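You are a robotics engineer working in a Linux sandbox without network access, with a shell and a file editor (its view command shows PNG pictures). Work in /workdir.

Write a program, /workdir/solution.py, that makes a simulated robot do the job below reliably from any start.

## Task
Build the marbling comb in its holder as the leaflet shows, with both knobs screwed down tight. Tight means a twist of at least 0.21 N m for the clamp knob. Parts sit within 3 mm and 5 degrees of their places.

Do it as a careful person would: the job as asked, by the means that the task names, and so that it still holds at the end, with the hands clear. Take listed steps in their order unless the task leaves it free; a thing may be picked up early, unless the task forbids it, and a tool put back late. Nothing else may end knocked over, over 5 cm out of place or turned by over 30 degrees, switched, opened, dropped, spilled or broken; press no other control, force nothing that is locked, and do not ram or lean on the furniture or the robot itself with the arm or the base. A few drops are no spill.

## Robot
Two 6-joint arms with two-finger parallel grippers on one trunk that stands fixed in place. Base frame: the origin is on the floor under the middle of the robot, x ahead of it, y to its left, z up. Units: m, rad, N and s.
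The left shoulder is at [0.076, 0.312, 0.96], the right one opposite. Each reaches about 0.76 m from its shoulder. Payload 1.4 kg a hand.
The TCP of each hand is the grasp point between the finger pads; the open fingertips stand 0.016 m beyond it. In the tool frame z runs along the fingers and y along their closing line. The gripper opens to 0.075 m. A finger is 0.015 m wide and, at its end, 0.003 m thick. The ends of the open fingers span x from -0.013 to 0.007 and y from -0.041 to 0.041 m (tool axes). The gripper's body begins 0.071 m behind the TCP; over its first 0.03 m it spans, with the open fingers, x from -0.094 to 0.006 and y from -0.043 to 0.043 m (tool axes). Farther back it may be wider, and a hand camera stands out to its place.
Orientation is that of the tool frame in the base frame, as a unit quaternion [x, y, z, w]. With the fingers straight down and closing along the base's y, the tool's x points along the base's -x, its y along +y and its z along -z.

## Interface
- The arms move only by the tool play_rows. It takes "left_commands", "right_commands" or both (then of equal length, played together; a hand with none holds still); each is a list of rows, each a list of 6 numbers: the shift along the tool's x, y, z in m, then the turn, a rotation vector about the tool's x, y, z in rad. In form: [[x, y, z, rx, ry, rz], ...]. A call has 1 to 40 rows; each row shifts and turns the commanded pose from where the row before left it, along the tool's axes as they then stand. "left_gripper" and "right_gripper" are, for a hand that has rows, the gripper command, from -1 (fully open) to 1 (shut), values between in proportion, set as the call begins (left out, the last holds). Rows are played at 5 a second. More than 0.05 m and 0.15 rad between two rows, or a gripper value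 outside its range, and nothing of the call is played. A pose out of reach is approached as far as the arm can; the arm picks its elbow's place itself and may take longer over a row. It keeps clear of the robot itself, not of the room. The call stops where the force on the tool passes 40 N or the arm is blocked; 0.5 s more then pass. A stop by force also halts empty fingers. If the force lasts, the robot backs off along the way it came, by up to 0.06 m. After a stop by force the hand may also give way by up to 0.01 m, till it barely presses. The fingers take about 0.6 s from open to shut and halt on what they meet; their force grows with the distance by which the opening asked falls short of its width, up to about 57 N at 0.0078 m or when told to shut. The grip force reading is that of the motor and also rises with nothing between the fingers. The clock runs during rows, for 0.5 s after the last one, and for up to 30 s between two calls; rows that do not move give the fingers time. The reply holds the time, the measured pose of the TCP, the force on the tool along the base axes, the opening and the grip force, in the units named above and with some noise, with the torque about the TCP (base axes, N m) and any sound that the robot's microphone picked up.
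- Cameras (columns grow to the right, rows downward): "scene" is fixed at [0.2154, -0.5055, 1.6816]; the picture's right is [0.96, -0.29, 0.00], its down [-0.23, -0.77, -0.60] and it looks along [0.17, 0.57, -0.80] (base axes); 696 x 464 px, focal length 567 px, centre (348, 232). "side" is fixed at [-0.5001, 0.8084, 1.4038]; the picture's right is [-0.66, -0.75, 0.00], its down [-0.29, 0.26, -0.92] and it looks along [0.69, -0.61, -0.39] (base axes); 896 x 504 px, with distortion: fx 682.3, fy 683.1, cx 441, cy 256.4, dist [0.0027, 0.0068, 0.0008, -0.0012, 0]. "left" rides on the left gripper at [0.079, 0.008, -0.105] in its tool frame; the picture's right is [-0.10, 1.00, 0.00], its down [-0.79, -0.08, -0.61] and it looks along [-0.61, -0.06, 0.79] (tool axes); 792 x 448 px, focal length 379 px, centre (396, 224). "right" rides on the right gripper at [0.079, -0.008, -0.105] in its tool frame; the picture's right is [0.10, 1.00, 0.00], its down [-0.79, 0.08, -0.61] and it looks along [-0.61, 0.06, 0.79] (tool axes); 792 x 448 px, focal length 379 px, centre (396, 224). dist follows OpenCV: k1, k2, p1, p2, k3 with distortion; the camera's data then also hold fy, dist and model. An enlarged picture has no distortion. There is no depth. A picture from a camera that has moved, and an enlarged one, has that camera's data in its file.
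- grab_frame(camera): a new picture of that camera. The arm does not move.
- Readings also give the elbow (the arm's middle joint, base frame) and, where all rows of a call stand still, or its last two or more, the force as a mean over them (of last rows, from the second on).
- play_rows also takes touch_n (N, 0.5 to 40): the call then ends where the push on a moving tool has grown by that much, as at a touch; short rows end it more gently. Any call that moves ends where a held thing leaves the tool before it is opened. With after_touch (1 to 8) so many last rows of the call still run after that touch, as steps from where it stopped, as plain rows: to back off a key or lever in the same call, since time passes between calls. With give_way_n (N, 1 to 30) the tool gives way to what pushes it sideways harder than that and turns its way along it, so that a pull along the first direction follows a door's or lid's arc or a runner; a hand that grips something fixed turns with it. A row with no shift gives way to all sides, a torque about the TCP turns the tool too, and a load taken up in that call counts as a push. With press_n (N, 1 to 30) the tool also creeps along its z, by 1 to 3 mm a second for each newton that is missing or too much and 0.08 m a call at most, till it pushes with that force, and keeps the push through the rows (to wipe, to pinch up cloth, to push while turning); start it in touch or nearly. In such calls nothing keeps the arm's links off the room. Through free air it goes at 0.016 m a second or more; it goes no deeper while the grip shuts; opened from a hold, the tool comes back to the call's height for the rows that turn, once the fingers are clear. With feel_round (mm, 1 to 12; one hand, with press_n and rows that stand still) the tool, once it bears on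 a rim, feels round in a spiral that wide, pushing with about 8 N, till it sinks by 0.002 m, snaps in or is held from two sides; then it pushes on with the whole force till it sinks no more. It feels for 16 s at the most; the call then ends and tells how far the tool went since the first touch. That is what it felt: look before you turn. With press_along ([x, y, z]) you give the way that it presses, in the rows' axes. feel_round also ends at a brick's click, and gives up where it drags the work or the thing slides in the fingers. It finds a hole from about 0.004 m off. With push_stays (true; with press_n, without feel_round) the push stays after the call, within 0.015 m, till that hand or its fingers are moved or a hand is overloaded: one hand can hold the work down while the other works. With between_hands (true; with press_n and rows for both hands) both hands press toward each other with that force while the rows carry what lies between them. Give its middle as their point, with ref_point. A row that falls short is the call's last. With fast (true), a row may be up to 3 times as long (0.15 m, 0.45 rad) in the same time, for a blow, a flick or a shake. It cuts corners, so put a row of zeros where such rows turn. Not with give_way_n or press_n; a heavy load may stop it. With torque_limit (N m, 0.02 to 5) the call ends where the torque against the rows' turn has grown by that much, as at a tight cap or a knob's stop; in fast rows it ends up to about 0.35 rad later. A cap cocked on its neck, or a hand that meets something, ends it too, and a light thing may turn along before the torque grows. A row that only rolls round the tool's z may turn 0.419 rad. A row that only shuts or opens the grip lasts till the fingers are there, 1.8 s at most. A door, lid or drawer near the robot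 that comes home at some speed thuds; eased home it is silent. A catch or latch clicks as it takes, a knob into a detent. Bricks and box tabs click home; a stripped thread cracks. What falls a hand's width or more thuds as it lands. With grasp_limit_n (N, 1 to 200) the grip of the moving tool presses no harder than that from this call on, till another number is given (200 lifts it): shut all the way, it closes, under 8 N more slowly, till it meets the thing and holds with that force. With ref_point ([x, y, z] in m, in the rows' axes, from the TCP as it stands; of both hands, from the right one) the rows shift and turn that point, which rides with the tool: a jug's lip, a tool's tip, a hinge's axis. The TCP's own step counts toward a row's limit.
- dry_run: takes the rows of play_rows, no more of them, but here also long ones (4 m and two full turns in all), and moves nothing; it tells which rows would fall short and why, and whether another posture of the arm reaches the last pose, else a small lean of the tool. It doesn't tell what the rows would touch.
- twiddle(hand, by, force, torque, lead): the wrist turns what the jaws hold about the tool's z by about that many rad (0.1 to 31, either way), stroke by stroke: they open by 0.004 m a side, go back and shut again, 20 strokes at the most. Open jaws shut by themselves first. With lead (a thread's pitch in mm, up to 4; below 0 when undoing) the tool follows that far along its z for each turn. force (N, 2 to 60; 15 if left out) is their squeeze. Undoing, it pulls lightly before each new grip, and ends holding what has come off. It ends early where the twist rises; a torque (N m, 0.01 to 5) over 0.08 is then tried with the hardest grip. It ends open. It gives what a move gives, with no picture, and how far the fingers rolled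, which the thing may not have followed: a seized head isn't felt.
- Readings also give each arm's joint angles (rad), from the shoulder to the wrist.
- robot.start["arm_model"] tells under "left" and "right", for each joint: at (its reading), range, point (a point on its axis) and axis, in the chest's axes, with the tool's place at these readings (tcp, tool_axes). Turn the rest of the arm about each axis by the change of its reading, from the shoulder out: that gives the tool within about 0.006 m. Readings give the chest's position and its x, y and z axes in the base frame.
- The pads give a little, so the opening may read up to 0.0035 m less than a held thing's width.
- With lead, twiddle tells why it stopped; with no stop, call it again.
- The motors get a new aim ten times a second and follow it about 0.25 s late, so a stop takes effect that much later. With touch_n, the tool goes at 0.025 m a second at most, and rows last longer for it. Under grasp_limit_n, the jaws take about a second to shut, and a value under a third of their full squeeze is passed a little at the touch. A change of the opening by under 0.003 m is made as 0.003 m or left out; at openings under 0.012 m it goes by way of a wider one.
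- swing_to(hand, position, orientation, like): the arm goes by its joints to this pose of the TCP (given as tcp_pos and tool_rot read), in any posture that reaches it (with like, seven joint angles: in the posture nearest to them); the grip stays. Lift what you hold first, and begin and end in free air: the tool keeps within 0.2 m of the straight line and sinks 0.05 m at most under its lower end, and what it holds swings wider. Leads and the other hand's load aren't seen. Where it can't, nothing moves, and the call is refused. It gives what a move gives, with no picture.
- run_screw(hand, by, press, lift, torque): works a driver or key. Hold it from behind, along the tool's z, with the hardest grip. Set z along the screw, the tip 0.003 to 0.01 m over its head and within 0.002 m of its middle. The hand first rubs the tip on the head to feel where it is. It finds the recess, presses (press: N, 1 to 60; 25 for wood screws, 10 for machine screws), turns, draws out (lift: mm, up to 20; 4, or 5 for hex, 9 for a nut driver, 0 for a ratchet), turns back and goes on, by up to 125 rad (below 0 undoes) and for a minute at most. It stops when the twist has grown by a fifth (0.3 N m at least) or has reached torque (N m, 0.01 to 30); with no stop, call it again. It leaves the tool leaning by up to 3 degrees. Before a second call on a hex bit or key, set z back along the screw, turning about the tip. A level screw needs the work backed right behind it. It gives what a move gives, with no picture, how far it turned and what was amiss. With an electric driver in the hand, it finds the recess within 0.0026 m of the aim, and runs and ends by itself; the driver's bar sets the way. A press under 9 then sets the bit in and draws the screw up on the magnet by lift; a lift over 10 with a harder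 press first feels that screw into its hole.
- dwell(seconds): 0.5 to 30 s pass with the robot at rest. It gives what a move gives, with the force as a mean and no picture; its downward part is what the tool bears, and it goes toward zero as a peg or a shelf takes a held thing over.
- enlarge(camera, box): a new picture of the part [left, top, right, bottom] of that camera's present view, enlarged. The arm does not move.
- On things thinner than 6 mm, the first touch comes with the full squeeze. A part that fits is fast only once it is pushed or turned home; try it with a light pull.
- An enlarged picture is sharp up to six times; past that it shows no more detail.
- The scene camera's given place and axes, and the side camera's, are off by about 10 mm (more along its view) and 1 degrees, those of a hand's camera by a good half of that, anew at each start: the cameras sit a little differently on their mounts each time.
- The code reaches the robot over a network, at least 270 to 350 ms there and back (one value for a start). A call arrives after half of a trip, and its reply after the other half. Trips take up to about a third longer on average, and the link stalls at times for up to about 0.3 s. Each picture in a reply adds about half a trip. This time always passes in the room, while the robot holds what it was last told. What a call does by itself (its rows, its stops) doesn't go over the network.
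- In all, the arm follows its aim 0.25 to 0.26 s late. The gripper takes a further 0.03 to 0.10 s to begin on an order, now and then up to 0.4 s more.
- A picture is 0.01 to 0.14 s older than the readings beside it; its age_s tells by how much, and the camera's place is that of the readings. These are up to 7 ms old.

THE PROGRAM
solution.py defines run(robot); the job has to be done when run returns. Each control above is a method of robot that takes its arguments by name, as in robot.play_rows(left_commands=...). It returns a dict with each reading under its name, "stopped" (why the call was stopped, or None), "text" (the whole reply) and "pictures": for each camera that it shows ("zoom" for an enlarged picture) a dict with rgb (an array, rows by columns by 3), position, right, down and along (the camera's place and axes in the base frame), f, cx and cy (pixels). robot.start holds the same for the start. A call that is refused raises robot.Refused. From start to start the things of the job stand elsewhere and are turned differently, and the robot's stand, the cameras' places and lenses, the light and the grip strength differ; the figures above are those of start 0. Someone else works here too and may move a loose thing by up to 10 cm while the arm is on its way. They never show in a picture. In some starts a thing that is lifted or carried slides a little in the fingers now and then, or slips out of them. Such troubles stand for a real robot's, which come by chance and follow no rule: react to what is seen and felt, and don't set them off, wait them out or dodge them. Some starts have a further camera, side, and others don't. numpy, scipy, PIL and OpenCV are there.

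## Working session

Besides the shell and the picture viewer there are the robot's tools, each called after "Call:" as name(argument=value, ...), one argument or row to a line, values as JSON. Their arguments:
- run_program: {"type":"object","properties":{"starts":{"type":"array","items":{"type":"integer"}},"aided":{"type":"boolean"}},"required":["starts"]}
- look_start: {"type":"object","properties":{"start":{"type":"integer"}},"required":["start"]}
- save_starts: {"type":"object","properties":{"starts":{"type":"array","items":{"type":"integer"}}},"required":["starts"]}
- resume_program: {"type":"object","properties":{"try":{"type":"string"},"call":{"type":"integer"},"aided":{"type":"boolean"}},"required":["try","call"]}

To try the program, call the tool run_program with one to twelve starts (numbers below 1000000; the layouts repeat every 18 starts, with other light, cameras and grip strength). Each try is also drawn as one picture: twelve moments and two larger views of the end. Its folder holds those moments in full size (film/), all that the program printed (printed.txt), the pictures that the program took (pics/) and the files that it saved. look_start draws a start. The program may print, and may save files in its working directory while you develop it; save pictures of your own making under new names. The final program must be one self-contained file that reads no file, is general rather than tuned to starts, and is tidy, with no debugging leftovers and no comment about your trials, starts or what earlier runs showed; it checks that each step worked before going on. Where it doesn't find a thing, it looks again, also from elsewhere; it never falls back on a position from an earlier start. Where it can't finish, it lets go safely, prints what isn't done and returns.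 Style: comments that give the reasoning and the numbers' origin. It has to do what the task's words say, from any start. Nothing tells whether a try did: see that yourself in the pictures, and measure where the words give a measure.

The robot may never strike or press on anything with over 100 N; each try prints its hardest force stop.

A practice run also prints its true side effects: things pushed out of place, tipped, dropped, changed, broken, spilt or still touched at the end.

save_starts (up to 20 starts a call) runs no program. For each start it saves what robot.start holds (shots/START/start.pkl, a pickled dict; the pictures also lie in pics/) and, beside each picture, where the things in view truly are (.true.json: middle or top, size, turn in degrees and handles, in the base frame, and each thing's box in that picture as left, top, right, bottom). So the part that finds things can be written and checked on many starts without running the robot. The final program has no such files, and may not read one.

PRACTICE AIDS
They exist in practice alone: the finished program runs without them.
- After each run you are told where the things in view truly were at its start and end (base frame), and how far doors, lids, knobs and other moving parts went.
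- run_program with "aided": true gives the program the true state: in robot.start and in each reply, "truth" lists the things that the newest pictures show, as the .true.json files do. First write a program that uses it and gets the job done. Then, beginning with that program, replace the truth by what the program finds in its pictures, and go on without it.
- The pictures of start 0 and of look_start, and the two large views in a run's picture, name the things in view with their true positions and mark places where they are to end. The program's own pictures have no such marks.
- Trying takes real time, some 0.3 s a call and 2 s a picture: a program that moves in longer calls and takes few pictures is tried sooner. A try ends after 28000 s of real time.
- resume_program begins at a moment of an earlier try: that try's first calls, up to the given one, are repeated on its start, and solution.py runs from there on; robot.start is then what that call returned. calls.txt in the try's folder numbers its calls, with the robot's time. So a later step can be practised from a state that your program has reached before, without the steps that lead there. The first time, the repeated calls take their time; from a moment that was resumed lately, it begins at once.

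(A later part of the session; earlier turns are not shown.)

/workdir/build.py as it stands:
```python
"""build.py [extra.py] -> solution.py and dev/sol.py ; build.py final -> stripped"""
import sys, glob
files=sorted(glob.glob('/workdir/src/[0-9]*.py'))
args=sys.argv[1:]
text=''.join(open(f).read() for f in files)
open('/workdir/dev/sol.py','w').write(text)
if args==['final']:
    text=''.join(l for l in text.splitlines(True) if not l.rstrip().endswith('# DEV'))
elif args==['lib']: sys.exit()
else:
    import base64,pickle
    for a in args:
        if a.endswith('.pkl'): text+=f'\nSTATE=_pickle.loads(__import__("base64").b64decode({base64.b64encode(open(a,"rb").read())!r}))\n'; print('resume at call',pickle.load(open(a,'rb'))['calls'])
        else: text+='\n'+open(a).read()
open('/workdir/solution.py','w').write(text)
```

```bash
cd /workdir; cat src/90_run.py; grep -n "LIMIT\|FIRST" src/*.py; cat src/60_building.py
```

```text
def run(robot):
    _ONLINE[0], robot = True, Counting(robot)  # DEV
    builder = Builder(robot)
    left = builder.build()
    builder.withdraw()
    note("END", left, max(arm.reply["clock"] for arm in builder.arms.values()), round(_time.process_time()), __import__("resource").getrusage(0).ru_maxrss // 1024)  # DEV
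    print("Not fitted: " + ", ".join(left) if left else "The comb is built and both knobs are tight.")
src/05_dev.py:41:FIRST = [0]  # DEV
src/05_dev.py:42:LIMIT = [4500]  # DEV
src/30_arm.py:155:        if _ONLINE[0] and self.reply["clock"] > LIMIT[0]: raise TimeoutError  # DEV
src/60_building.py:508:            if done < FIRST[0]: continue  # DEV


# ---------------------------------------------------------------- fitting the parts

RELEASE = 11 * MM  # a pin or peg is let go this far above its seat, where the fingers are well clear of the bar
CORK_TOP = HEAD + CORK_THICKNESS
CLAMP_TOP = CORK_TOP + CLAMP_THICKNESS
# Each part's place in the pin bar's frame, in the leaflet's order, each row from right to left.
PLACES = ([(shape, (x, y, HEAD / 2)) for shape, holes in ((THICK, THICK_HOLES), (THIN, THIN_HOLES), (PEG, PEG_HOLES)) for x, y, _ in holes]
          + [(CORK, (0, 0, CORK_TOP)), (CLAMP, (0, 0, CLAMP_TOP))] + [(KNOB, (0, s * STUD_Y, CLAMP_TOP + 12)) for s in (-1, 1)])
HOME = 2.2 * MM  # a part may stand this high over its place: the 3 mm allowed, less the error of measuring it
FLAT = np.pi / 4  # from one flat of a knob to the next
SNUG, TIGHT = 0.12, 0.35  # N m beyond the joints' friction; the 0.21 asked for, with room for readings that scatter by 0.05
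KNOB_OPENING = 42 * MM  # wide enough to swing round a knob's corners
LIGHT_GRIP, FIRM_GRIP = 10, 35  # N
# Level shifts to and fro, in turn along x and y. Unlike a circle, they draw a hole's middle over what is in it.
# An arm gives way far more sideways than outward, so those along y are twice as long.
WIGGLE = np.vstack([np.outer(np.sin(np.arange(1, 9) * np.pi / 4), way) for way in ((1, 0, 0), (0, 2, 0), (1, 0, 0))])
# The pin bar lies loose in the holder's pockets. A pull can leave its front edge on their lips, which are 9.6 mm high.
ON_LIPS = Pose().turned(np.array([0, 11 * DEG, 0]), np.array([25, 0, -12]) * MM) + [-1.5 * MM, 0, 0]


def tops(shape):
    """The points of a part by which it is judged to be home, and pressed there."""
    return grid([0], (-106, 106), [0]) * MM if shape in THICKNESS else HEAD / 2 * MM * UP[None]


class Builder(Fetcher):
    """Fits the parts. The soft joints make each small move half a millimetre wrong, so all fits end by touch.

    A place is a thing at the pose where it belongs; it is in `fitted` once the part is there.
    """

    def fetch_for(self, place, goals, lift):
        """Gets the small part that is due, from the right, into a hand. Returns the arm and the best of the goal poses."""
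        parts = sorted((thing for thing in self.loose if thing.shape is place.shape), key=lambda thing: thing.pose.p[1])
        onward = self.fitting(self.find(place.shape), goals, lift)
        parts = [part for part in parts if part.pose.p[1] < parts[0].pose.p[1] + 0.15]
        arm = self.fetch(max(parts, key=lambda part: (self.plan(part, onward, 0) or [0])[0]), onward)
        score, tools = self.rate(arm, arm.load.pose[None], goals, 1.0, np.array([arm.width + PLAY - 2 * MM]), lift)
        if score[0] == 0:
            raise Trouble(f"a {place.shape.name} sits badly in the fingers")
        return arm, tools[0] @ arm.load.pose

    def stack(self, things):
        """The solids, in the pin bar's frame, of the heads and of the strips among things that are in their places."""
        heads, layers = [], []
        for thing in things:
            at = self.holder.pose.inv @ thing.pose.p
            if thing.shape in THICKNESS:
                layers += [Prism(s.corners, s.foot + at[2], s.top + at[2]) for s in thing.shape.solids if isinstance(s, Prism)]
            elif thing.shape is not KNOB:
                heads.append(Rod(thing.shape.head / MM, (0, HEAD - 0.8), at[:2] / MM, step=1.5))
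        return heads, layers

    def sight_bar(self, views, bar, point, others):
        """The pin bar's pose as the views show it round a point, or else `bar`.

        Much of the bar gets hidden, so it is first found together with its holder and all that is fitted, and each
        time from where the holder is known to be. Strips have 0.7 mm of play on the studs: the last fit is without them.
        """
        holder, (heads, layers) = self.holder.pose, self.stack(self.fitted)
        whole = Thing(Shape("comb", HOLDER.solids + heads + layers), holder)
        fit = locate(views, whole, [1.5 * MM] * 3 + [0.2 * DEG] * 3, others, point, by_colour=False, tries=5)
        strips = [thing.at(fit.pose @ holder.inv @ thing.pose) for thing in self.fitted if thing.shape in THICKNESS]
        last = track(views, Thing(Shape("comb", BAR.solids + heads), fit.pose), [0.5 * MM] * 3 + [0.2 * DEG] * 3, (3, 2), others + strips, point)
        note("bar", round(fit.share, 2), fit.count, ((fit.pose @ (holder.inv @ point) - point) / MM).round(1), (fit.pose.minus(holder)[3:] / DEG).round(1), round(last.share, 2), last.count, ((last.pose @ (fit.pose.inv @ point) - point) / MM).round(1))  # DEV
        for view in views:  # DEV
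            keep(view, *others, Thing(BAR, last.pose))  # DEV
        return last.pose if last.share > 0.75 and last.count >= 20 else fit.pose if fit.share > 0.65 and fit.count >= 30 else bar

    def sight_part(self, arm, bar, spread):
        """Measures the held pin, peg or knob and the bar under it in one picture. Returns the bar's pose."""
        arm.check_load()
        tip = arm.load.shape.tip
        view = arm.look(arm.held().pose @ (0.6 * tip), 0.15)
        held = arm.held()
        for doubt in (spread, 2.5, 5):  # it may have slid in the fingers
            fit = locate([view], held, doubt * in_own_axes(held.pose, [1.3, 0.8, 1.3, 0.8, 2.5, 0]), [Thing(BAR, bar + -2.5 * MM * UP)], by_colour=False)
            note("in hand", round(fit.share, 2), fit.count, (turn_vector((held.pose.inv @ fit.pose).R) / DEG).round(1), "tip", ((held.pose.inv @ fit.pose @ tip - tip) / MM).round(1))  # DEV
            if fit.share > 0.76:
                arm.load.pose, held.pose = arm.pose.inv @ fit.pose, fit.pose
                return self.sight_bar([view], bar, held.pose @ tip, [held])
        keep(view, held.at(fit.pose))  # DEV
        raise Trouble(f"a {held.shape.name} is not in the hand as it should be")

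    def watch(self, helper, shun=None):
        """Brings a hand to where its camera sees both studs, the bar round them and a strip above."""
        shown = np.array([(-4, 0, -8), (-4, 0, -18), (-27, 0, -45), (0, 0, 30), (-22, 40, 30), (22, -40, 30)])
        points = self.holder.pose @ (STUD_TOPS[:, None] + shown * MM).reshape(-1, 3)
        self.at_work.add(helper)
        self.go(helper, self.viewpoint(helper, points, 0.0, shun=shun), 0.0, hold=2)

    def fit_strip(self, views, held, body, spread):
        """The best fit of a held strip. With only one of its ends found, three quarters of the outline still fit."""
        fits = []
        for doubt in (spread, 3, 5, 3):
            guess = held.at(max(fits, key=lambda fit: fit.count).pose) if len(fits) == 3 else held
            fits.append(locate(views, guess, doubt * in_own_axes(held.pose, [1.5, 1.5, 0.7, 0.4, 0.7, 0.7]), body, by_colour=False, tries=6))
            note("in hand", round(fits[-1].share, 2), fits[-1].count, ((held.pose.inv @ fits[-1].pose).minus(Pose()) / UNITS).round(1))  # DEV
            if fits[-1].share > 0.88:
                break
        for view in views:  # DEV
            keep(view, held.at(max(fits, key=lambda fit: fit.share).pose))  # DEV
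        return max(fits, key=lambda fit: fit.share)

    def sight_strip(self, arm, bar, spread):
        """Measures the held strip with the other hand's camera, and the bar too while it shows. Returns the bar's pose."""
        helper = self.other(arm)
        for attempt in range(3):
            arm.check_load()
            if attempt:
                self.watch(helper, shun=helper.pose @ helper.mount.p)
            views = [helper.look(stud - 0.008 * UP, 0.18) for stud in self.holder.pose @ STUD_TOPS]
            fit = self.fit_strip(views, arm.held(), arm.body(), spread)
            if fit.share > 0.72:
                arm.load.pose = arm.pose.inv @ fit.pose
                high = (bar.inv @ fit.pose.p)[2] - THICKNESS[arm.load.shape] > (STUD_HEIGHT + 6) * MM
                return self.sight_bar(views, bar, bar.p, [arm.held()] + arm.body()) if high else bar
        raise Trouble(f"a {arm.load.shape.name} is not in the hand as it should be")

    def sight_seat(self, place, views, bar):
        """The pose of a part that is in its place or up to 20 mm over it, or None if the views do not show it there.

        It is measured against the bar in the same views, as the joints' play shifts both by up to 4 mm.
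        """
        shape, back = place.shape, self.holder.pose.inv
        shift = self.sight_bar(views, bar, place.pose.p, [place.at(bar @ back @ place.pose)]) @ back
        others = [thing.at(shift @ thing.pose) for thing in [self.holder] + self.fitted if thing is not place]
        seat = shift @ place.pose
        spins, spread = ((0, FLAT / 2), [0.7, 0.7, 2, 1, 1, 6]) if shape is KNOB else ((0,), [0.7, 0.7, 2, 1.5, 1, 0.3])
        guesses = [seat @ level(rise * MM * UP, spin) for rise in (0, 5, 10, 15) for spin in spins]
        fit = best_of(views, place, guesses, spread, others, by_colour=False)
        colour = shape in (THICK, THIN, PEG) and colour_match(views[0], seat, shape.patches[:1])
        note("seated", shape.name, round(fit.share, 2), fit.count, round(colour, 2), (fit.pose.minus(seat) / UNITS).round(1))  # DEV
        for view in views:  # DEV
            keep(view, place.at(fit.pose))  # DEV
        off = fit.pose.p - seat.p
        if fit.share > 0.7 and off[2] > -4 * MM and norm(off[:2]) < 4 * MM:  # else it has fitted the part below
            return shift.inv @ fit.pose
        return place.pose if colour > 0.4 else None

    def confirm(self, place, views, bar):
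        """Checks that a part which has been let go is down in its place."""
        seen = self.sight_seat(place, views, bar)
        if seen is None or (seen @ tops(place.shape) - place.pose @ tops(place.shape))[:, 2].max() > HOME:
            raise Trouble(f"a {place.shape.name} does not seem to sit in its place")

    # ------------------------------------------------------------ pins and pegs

    def insert(self, place):
        """Sets a pin or peg into its hole in the bar."""
        if place in self.fitted:
            return
        bar, length = self.holder.pose, norm(place.shape.tip) - HEAD / 2 * MM
        hole = bar.inv @ place.pose.p * [1, 1, 0]
        arm, goal = self.fetch_for(place, level(place.pose.p + RELEASE * UP, HEADINGS), length - 5 * MM)
        pin = arm.load

        def tool(height):  # with the tip that far over the hole
            return bar @ level(hole + height * UP - pin.shape.tip, goal.yaw - bar.yaw) @ pin.pose.inv

        def tip():
            return bar.inv @ arm.held().pose @ pin.shape.tip - hole

        self.go(arm, tool(8 * MM), hold=2)
        for _ in range(5):
            bar = self.sight_part(arm, bar, 1)
            for _ in range(3):
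                arm.settle(tool(2.5 * MM), pin.pose @ pin.shape.tip, (0.5 * MM, 1.5 * MM), 5)
                bar = self.sight_part(arm, bar, 0.7)
                note("off", (tip() / MM).round(1))  # DEV
                if norm(tip()[:2]) < 0.7 * MM:
                    break
            arm.line(arm.aim_for(tool(-8 * MM)), pace=0.07, hold=1)
            note("in", (tip() / MM).round(1))  # DEV
            if -4.5 * MM < tip()[2] < -2.5 * MM:  # the point rubs on the rim
                arm.line(arm.aim + -4 * MM * UP, pace=0.07, hold=1)
            for _ in range(3):
                if tip()[2] < -4.5 * MM:
                    break
                # The tip stands on the bar, which tells its range from the camera. Draw it across the hole.
                bar = self.sight_part(arm, bar, 1)
                sight = bar.inv @ (arm.pose @ arm.mount.p) - hole - tip()
                miss = tip() - sight * np.clip(tip()[2] / sight[2], -0.02, 0.02)
                arm.line(arm.aim + bar.R @ (-(miss + 1.5 * MM * unit(miss)) * [1, 1, 0]), pace=0.02, hold=2)
                note("drawn", (miss / MM).round(1), (tip() / MM).round(1))  # DEV
            if tip()[2] < -4.5 * MM:
                bar = self.sight_part(arm, bar, 1)  # the pin may as well have tipped in the fingers
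                note("seen", (tip() / MM).round(1))  # DEV
                if tip()[2] < -3 * MM and norm(tip()[:2]) < 3 * MM:
                    break
            arm.line(arm.command(tool(7 * MM)), pace=0.2, hold=2)
        else:
            raise Trouble(f"a {pin.shape.name} does not enter its hole")
        arm.line(arm.aim_for(tool(RELEASE - length)), pace=0.15, hold=1, touch_n=15)
        note("down", (tip() / MM).round(1))  # DEV
        self.let_go(arm, 0.025)
        self.confirm(place, [arm.look(place.pose.p, 0.13)], bar)
        self.fitted.append(place)

    # ------------------------------------------------------------ strips

    def lower_over(self, arm, studs, over, depth, sight):
        """Lowers the held part over studs till they are `depth` deep in it.

        `over` is its pose in the bar's frame with the underside level with their tops; `sight` measures it and the bar.
        Returns the bar's pose as last seen.
        """
        part, bar, holes = arm.load, self.holder.pose, over.inv @ studs
        turns = np.arange(1, 40) * np.pi / 4
        spiral = 3.3 * MM * np.sin(turns / 10)[:, None] * about(2, turns)[..., 0]  # out and back in, five times round

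        def tool(height):
            return bar @ (over + height * UP) @ part.pose.inv

        def offsets():
            return bar.inv @ arm.held().pose @ holes - studs

        for _ in range(5):
            bar = sight(arm, bar, 1.5)
            for _ in range(3):
                arm.settle(tool(3 * MM), part.pose @ holes.mean(0), (0.5 * MM, 1.5 * MM), 4)
                bar = sight(arm, bar, 0.7)
                note("off", (offsets() / MM).round(1).tolist())  # DEV
                if norm(offsets()[:, :2]).max() < 0.8 * MM:
                    break
            arm.line(arm.aim_for(tool(-9 * MM)), pace=0.07, hold=1)
            for rub in range(3):
                if rub:
                    miss = (offsets().mean(0) * [1, 1, 0]).clip(-2 * MM, 2 * MM)
                    arm.play(arm.aim + (spiral - bar.R @ miss), hold=1)
                bar = sight(arm, bar, 1)
                note("on", rub, (offsets() / MM).round(1).tolist(), arm.force)  # DEV
                if offsets()[:, 2].max() < -depth and norm(offsets()[:, :2]).max() < 3 * MM:
                    return bar
            arm.line(arm.command(tool(14 * MM)), pace=0.2, hold=2)
< truncated lines 251-288 >
...eep", ((bar.inv @ arm.held().pose @ (over.inv @ STUD_TOPS) - STUD_TOPS) / MM).round(1).tolist(), arm.force)  # DEV
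        arm.play([], arm.width + 12 * MM, hold=4)
        # The strip now rests on the lower finger, and that on the layer below. Under the clamp bar's weight, a finger
        # that is drawn straight out tips the pin bar; so the arm eases off, and slides out along the bar as well.
        arm.load, eased = None, arm.pose + MM * UP
        for aside in np.array([-1, -0.6, 1, 0]) * SIDE[arm.side] * (place.shape is CLAMP):  # whichever the joints allow
            way = np.r_[np.linspace((0, 10 * aside, 0), (0, 20 * aside, 0), 2), np.linspace((-4, 27 * aside, 0), (-40, 85 * aside, 0), 8)]
            if arm.leeway(eased + np.r_[way, way[-1:] - [18, 0, 0]] * MM).min() > 0.03:
                break
        arm.play(arm.command(eased + way * MM))
        for _ in range(3):
            if not arm.line(arm.command(eased + way[-1] * MM + [-0.018, 0, 0]), pace=0.3, hold=1):
                break
        self.review(place)
        if place not in self.fitted:
            raise Trouble(f"a {place.shape.name} is not seen on the studs")

    # ------------------------------------------------------------ knobs

    def bring_knobs_near(self):
        """Sets far knobs down within easy reach, while the clamp bar is still there to rake them."""
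        for knob in [thing for thing in self.loose if thing.shape is KNOB]:
            onward = self.movable(knob)
            if norm((knob.pose.p - self.nearest(knob).base)[:2]) > 0.56 or (self.plan(knob, onward, 0) or [0])[0] < 0.5:
                self.put_away(self.fetch(knob, onward))

    def screw_on(self, place):
        """Sets a knob on its stud, over which it drops by 6 mm before its thread bites, and screws it down."""
        stud = STUD_TOPS[norm(self.holder.pose @ STUD_TOPS - place.pose.p).argmin()]
        if place not in self.fitted:
            arm, goal = self.fetch_for(place, level(self.holder.pose @ (stud - KNOB.tip - 5 * MM * UP), HEADINGS), 0.015)
            self.go(arm, (goal + 13 * MM * UP) @ arm.load.pose.inv, hold=2)
            self.lower_over(arm, stud[None], self.holder.pose.inv @ goal + 5 * MM * UP, 4 * MM, self.sight_part)
            self.let_go(arm)
            self.fitted.append(place)
            checkpoint(self, f"on{int(stud[1] > 0)}")  # DEV
        self.tighten(place)

    def turning_room(self, place):
        """The arm and grip with which a hand swings farthest round a knob on its stud, and its least and greatest heading."""
        options = []
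        for arm, tilt in itertools.product(self.arms.values(), np.arange(35, 81, 5) * DEG):
            grip = Pose(7 * MM * UP, hand_turn(0, tilt).T) @ Pose(-3 * MM * UP)  # a little high, for the fingers to clear the clamp bar
            headings = bearing(place.pose.p - arm.base) + np.arange(-100, 101, 5) * DEG
            tools = level(place.pose.p, headings) @ grip.inv
            free = np.minimum(arm.leeway(tools + -2 * MM * UP), arm.leeway(tools + 18 * MM * UP)) > 0.07
            free[free] = self.clearance(arm, tools[free], KNOB_OPENING, [place]) > 2 * MM
            for run in np.split(np.arange(len(free)), np.flatnonzero(np.diff(free)) + 1):
                first, last = headings[run[[0, -1]]]
                if free[run[0]] and last - first > FLAT:
                    flats = int((last - first - 0.01) / FLAT)
                    spare = (last - first - flats * FLAT) / 2
                    worth = flats + min(spare, 0.1) - 0.3 * abs(tilt - 45 * DEG)
                    options.append((worth, arm, grip, first + 0.7 * spare, last - 0.7 * spare))
        if not options:
            raise Trouble("no hand can turn a knob")
        return max(options, key=lambda option: option[0])[1:]

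    def sight_knob(self, arm, place):
        """A knob's pose on its stud, as high and as turned as a hand's camera shows it."""
        view = arm.look(place.pose.p, 0.15)
        guesses = [place.pose @ level(rise * MM * UP, spin) for rise in (1, 5) for spin in (0, FLAT / 2)]
        fit = best_of([view], place, guesses, [1.5, 1.5, 1.5, 1, 1, 6], self.things([place]), by_colour=False)
        note("knob", round(fit.share, 2), fit.count, ((fit.pose.p - place.pose.p) / MM).round(1), round(wrap(fit.pose.yaw, FLAT) / DEG, 1))  # DEV
        keep(view, place.at(fit.pose))  # DEV
        if fit.share < 0.7:
            raise Trouble("a knob is not seen on its stud")
        return level(np.r_[place.pose.p[:2], fit.pose.p[2]], fit.pose.yaw)

    def tighten(self, place):
        """Screws a knob down. The hand is tilted, so it can't roll: it swings round the stud, stroke by stroke."""
        arm, grip, least, most = self.turning_room(place)
        note("ROOM", arm.side, round(np.arccos(-grip.R[2, 2]) / DEG), round(least / DEG), round(most / DEG))  # DEV

        def tool(heading):
            return level(knob.p, heading) @ grip.inv

        def arc(first, last, drop=0.0):
            return [arm.command(tool(heading) + -drop * UP) for heading in np.linspace(first, last, int(abs(last - first) / 0.13) + 2)]

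        def heading():
            return (arm.pose @ grip).yaw

        def swing_back():
            first = most - (most - knob.yaw) % FLAT
            arm.play([arm.aim] * 3 + arc(heading(), first), KNOB_OPENING, hold=2)
            return first

        def twist():  # in small steps, not to strip the thread; the middle one of the last three readings counts
            aim, readings = heading(), [SNUG] * 3
            arm.play([], 0.0, hold=3, grasp_limit_n=FIRM_GRIP)
            while aim > least and np.median(readings[-3:]) < TIGHT:
                aim -= 2.5 * DEG
                arm.play([arm.command(tool(aim))], hold=2)
                readings.append(arm.torque[2] - np.clip(np.median(idle), 0, 0.1))
                note("twist", round((first - heading()) / DEG, 1), round((heading() - aim) / DEG, 1), round(arm.opening / MM, 1), arm.force, arm.torque, round(readings[-1], 2))  # DEV
            return np.median(readings[-3:])

        knob, idle, reached = place.pose + 18 * MM * UP, [0.05], [0.0]  # the torques after free strokes, and after hard ones
        self.go(arm, tool((least + most) / 2), KNOB_OPENING, hold=2)
        knob = self.sight_knob(arm, place)
        for stroke in range(60):
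            first, snug = swing_back(), reached[-1] >= SNUG
            arm.find_aim()
            if snug or stroke % 6 == 5:  # it sinks by a millimetre a turn, and once snug it can slip in the fingers
                knob = self.sight_knob(arm, place)
                first = swing_back()
            arm.settle(tool(first), grip.p, (1.5 * MM, 2 * MM), 2)
            self.grasp(arm, KNOB, 0.031, LIGHT_GRIP)
            if not snug:
                stopped = arm.play(arc(first, least, 1.5 * MM), hold=2, torque_limit=SNUG)
                snug = stopped or heading() > least + 4 * DEG or arm.torque[2] > np.median(idle) + SNUG or arm.opening > arm.width + MM
                note("stroke", stroke, round((first - heading()) / DEG, 1), round((heading() - least) / DEG, 1), round(arm.opening / MM, 1), arm.force, arm.torque, snug)  # DEV
                idle += [] if stopped else [arm.torque[2]]
            if snug:
                checkpoint(self, f"snug{int(knob.p[1] > self.holder.pose.p[1])}")  # DEV
                reached.append(twist())
                if min(reached[-2:]) >= TIGHT:  # in two grips running, as a knob can also catch for a moment
                    break
            knob = level(knob.p, heading())
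        else:
            raise Trouble("a knob does not come tight")
        arm.play([arm.command(tool(heading()))], hold=2)
        arm.play([], KNOB_OPENING, hold=3)
        arm.rise(0.03, hold=2)
        self.confirm(place, [arm.look(place.pose.p, 0.15)], self.holder.pose)

    # ------------------------------------------------------------ when a step has not worked

    def point_at(self, point, tilts):
        """Brings the lowest corner of a hand's closed fingers down to a point. Returns the arm and the tool's pose."""
        arm = min(self.arms.values(), key=lambda arm: norm(point - arm.base))
        heading, tilt = grid(np.arange(-40, 41, 20), tilts).T * DEG
        tools = Pose(point, hand_turn(bearing(point - arm.base) + heading, tilt)) @ Pose(np.array([-6, 0, -15]) * MM)
        score = self.reach(arm, tools, 0.03) * self.room(arm, tools, np.zeros(len(tilt)), 0.03) * (1 - 0.2 * tilt - 0.1 * heading ** 2)
        tool = tools[score.argmax()]
        self.go(arm, tool + HOVER, 0.0, hold=1)
        self.descend(arm, tool)
        return arm, tool

    def press(self, point, depth):
        """Works a point down with the tips of the closed fingers."""
        arm, tool = self.point_at(point + 4 * MM * UP, np.arange(20, 71, 10))
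        arm.shift(-0.012 * UP, pace=0.2)  # 8 mm beyond the touch makes about 4 N
        arm.play(arm.aim + 5 * MM * WIGGLE, hold=1)
        note("wiggled", ((arm.pose.p - tool.p) / MM).round(1), arm.force)  # DEV
        arm.line(arm.command(tool + -(depth + 0.012) * UP), pace=0.2, hold=1, touch_n=8)
        arm.line(arm.command(tool + HOVER), pace=0.4)

    def on_lips(self, view, place):
        """Whether a view shows the pin bar, with all that it carries, tipped onto the front lips of its pockets."""
        comb, holder = Shape("comb", sum(self.stack(self.fitted + [place]), BAR.solids)), self.holder.pose
        flat, tipped = (locate([view], Thing(comb, pose), [1.5 * MM] * 3 + [0.3 * DEG, 0.7 * DEG, 0.3 * DEG], by_colour=False, tries=4)
                        for pose in (holder, holder @ ON_LIPS))
        note("lips", round(flat.share, 2), round(flat.score, 2), round(tipped.share, 2), round(tipped.score, 2))  # DEV
        return tipped.share > 0.72 and tipped.score > flat.score + 0.1

    def push_bar_home(self):
        """Pushes on the pin bar's front face and draws it down, till it meets the back of its pockets."""
        arm, tool = self.point_at(self.holder.pose @ (np.array([-38, 0, -3]) * MM), np.arange(50, 81, 10))
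        arm.line(arm.command(tool + np.array([18, 0, -7]) * MM), pace=0.04, hold=2, touch_n=10)
        note("pushed", ((arm.pose.p - tool.p) / MM).round(1), arm.force)  # DEV
        arm.line(arm.command(tool + np.array([-5, 0, -7]) * MM), pace=0.2, hold=1)

    def review(self, place):
        """Looks whether a part has got to its place after all, and presses it home if it stands high."""
        self.fitted, points = [thing for thing in self.fitted if thing is not place], tops(place.shape)
        self.unsure = [place.at(place.pose + 14 * MM * UP)]
        for _ in range(6):
            view = self.view_of(self.nearest(place), place)
            if self.on_lips(view, place):
                self.push_bar_home()
                continue
            seen = self.sight_seat(place, [view], self.holder.pose)
            if seen is None:
                return
            heights = (seen @ points - place.pose @ points)[:, 2]
            if place.shape is KNOB or heights.max() < HOME:
                self.fitted, self.unsure = self.fitted + [place], []
                return
            self.unsure = [place.at(seen)]
            self.press((seen @ points)[heights.argmax()], heights.max())
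        raise Trouble(f"a {place.shape.name} does not go home")

    def empty_hands(self):
        """Draws the hands up from where they are and sets down what they hold."""
        for arm in sorted(self.at_work, key=lambda arm: arm.load is not None):
            with contextlib.suppress(Trouble):
                arm.check_load()
            if not arm.load and arm.reply[arm.side + "_grip_force"] > 3:
                arm.play([], arm.opening + PLAY, hold=3)
            arm.rise(0.055, pace=0.3, hold=1)
            if arm.load:
                self.put_away(arm)
            elif len(self.at_work) > 1:
                self.park(arm)

    def recover(self, place=None):
        """Empties the hands and finds anew where everything is."""
        spots = [(arm, arm.pose.p * [1, 1, 0] + self.table * UP) for arm in self.at_work]
        self.empty_hands()
        if place:
            self.review(place)
        if self.leaflet and place not in self.fitted:
            views = [view for arm, spot_ in spots for view in self.sweep(arm, 2, spot_)]
            for arm in sorted(self.arms.values(), key=lambda arm: arm not in self.at_work):
                views += self.sweep(arm, 4)
            self.find_things(views)

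    def persist(self, step, *place):
        """Does a step, and after a trouble looks round and does it again. Returns whether it has worked."""
        for attempt in range(6):
            try:
                if attempt:
                    self.recover(*place)
                step(*place)
                return True
            except (Trouble, ValueError) as trouble:  # the latter from a fit or a plan that has nothing to go by
                note("TROUBLE", trouble, "/".join(f"{f.name}:{f.lineno}" for f in __import__("traceback").extract_tb(trouble.__traceback__)))  # DEV
                print(f"Trouble: {trouble}.")
        return False

    # ------------------------------------------------------------ the job

    def get_ready(self):
        if not self.leaflet:
            self.find_things(self.survey())

    def build(self):
        """Builds the comb. Returns the names of the parts that are not fitted."""
        ready = self.persist(self.get_ready)
        checkpoint(self, "survey")  # DEV
        for done, (shape, at) in enumerate(PLACES):
            if done < FIRST[0]: continue  # DEV
            note("STEP", done, shape.name, max(arm.reply["clock"] for arm in self.arms.values()), round(_time.process_time()))  # DEV
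            step = self.screw_on if shape is KNOB else self.lay if shape in THICKNESS else self.insert
            if ready and shape is CORK:
                self.persist(self.bring_knobs_near)
                checkpoint(self, "near")  # DEV
            if not (ready and self.persist(step, Thing(shape, self.holder.pose @ Pose(np.array(at) * MM)))):
                note("GIVEN UP", done); print("GIVEN UP", done); self.persist(self.recover)  # DEV
                if shape not in THICKNESS: continue  # DEV
                return [shape.name for shape, _ in PLACES[done:]]
            checkpoint(self, f"done{done}")  # DEV
        return []

    def withdraw(self):
        """Leaves both hands empty and clear of the work."""
        for _ in range(3):
            with contextlib.suppress(Trouble, ValueError):
                self.empty_hands()
                for arm in list(self.at_work):
                    self.park(arm)
                return
        for arm in self.at_work:
            if arm.load:  # with no place found for it, it is lowered till it rests
                arm.rise(self.table - arm.pose.p[2], touch_n=6)
                self.let_go(arm, 0.06)
```

```bash
cd /workdir; cp -r src src_028; sed -i 's/^LIMIT = \[4500\]/LIMIT = [3300]/' src/05_dev.py; python build.py; python -c "import ast;ast.parse(open('solution.py').read())"; wc solution.py; tail -5 solution.py; grep -n "^LIMIT\|^FIRST" solution.py; cp solution.py solution_028.py
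```

```text
  2597  19330 149836 solution.py
    builder = Builder(robot)
    left = builder.build()
    builder.withdraw()
    note("END", left, max(arm.reply["clock"] for arm in builder.arms.values()), round(_time.process_time()), __import__("resource").getrusage(0).ru_maxrss // 1024)  # DEV
    print("Not fitted: " + ", ".join(left) if left else "The comb is built and both knobs are tight.")
41:FIRST = [0]  # DEV
42:LIMIT = [3300]  # DEV
```

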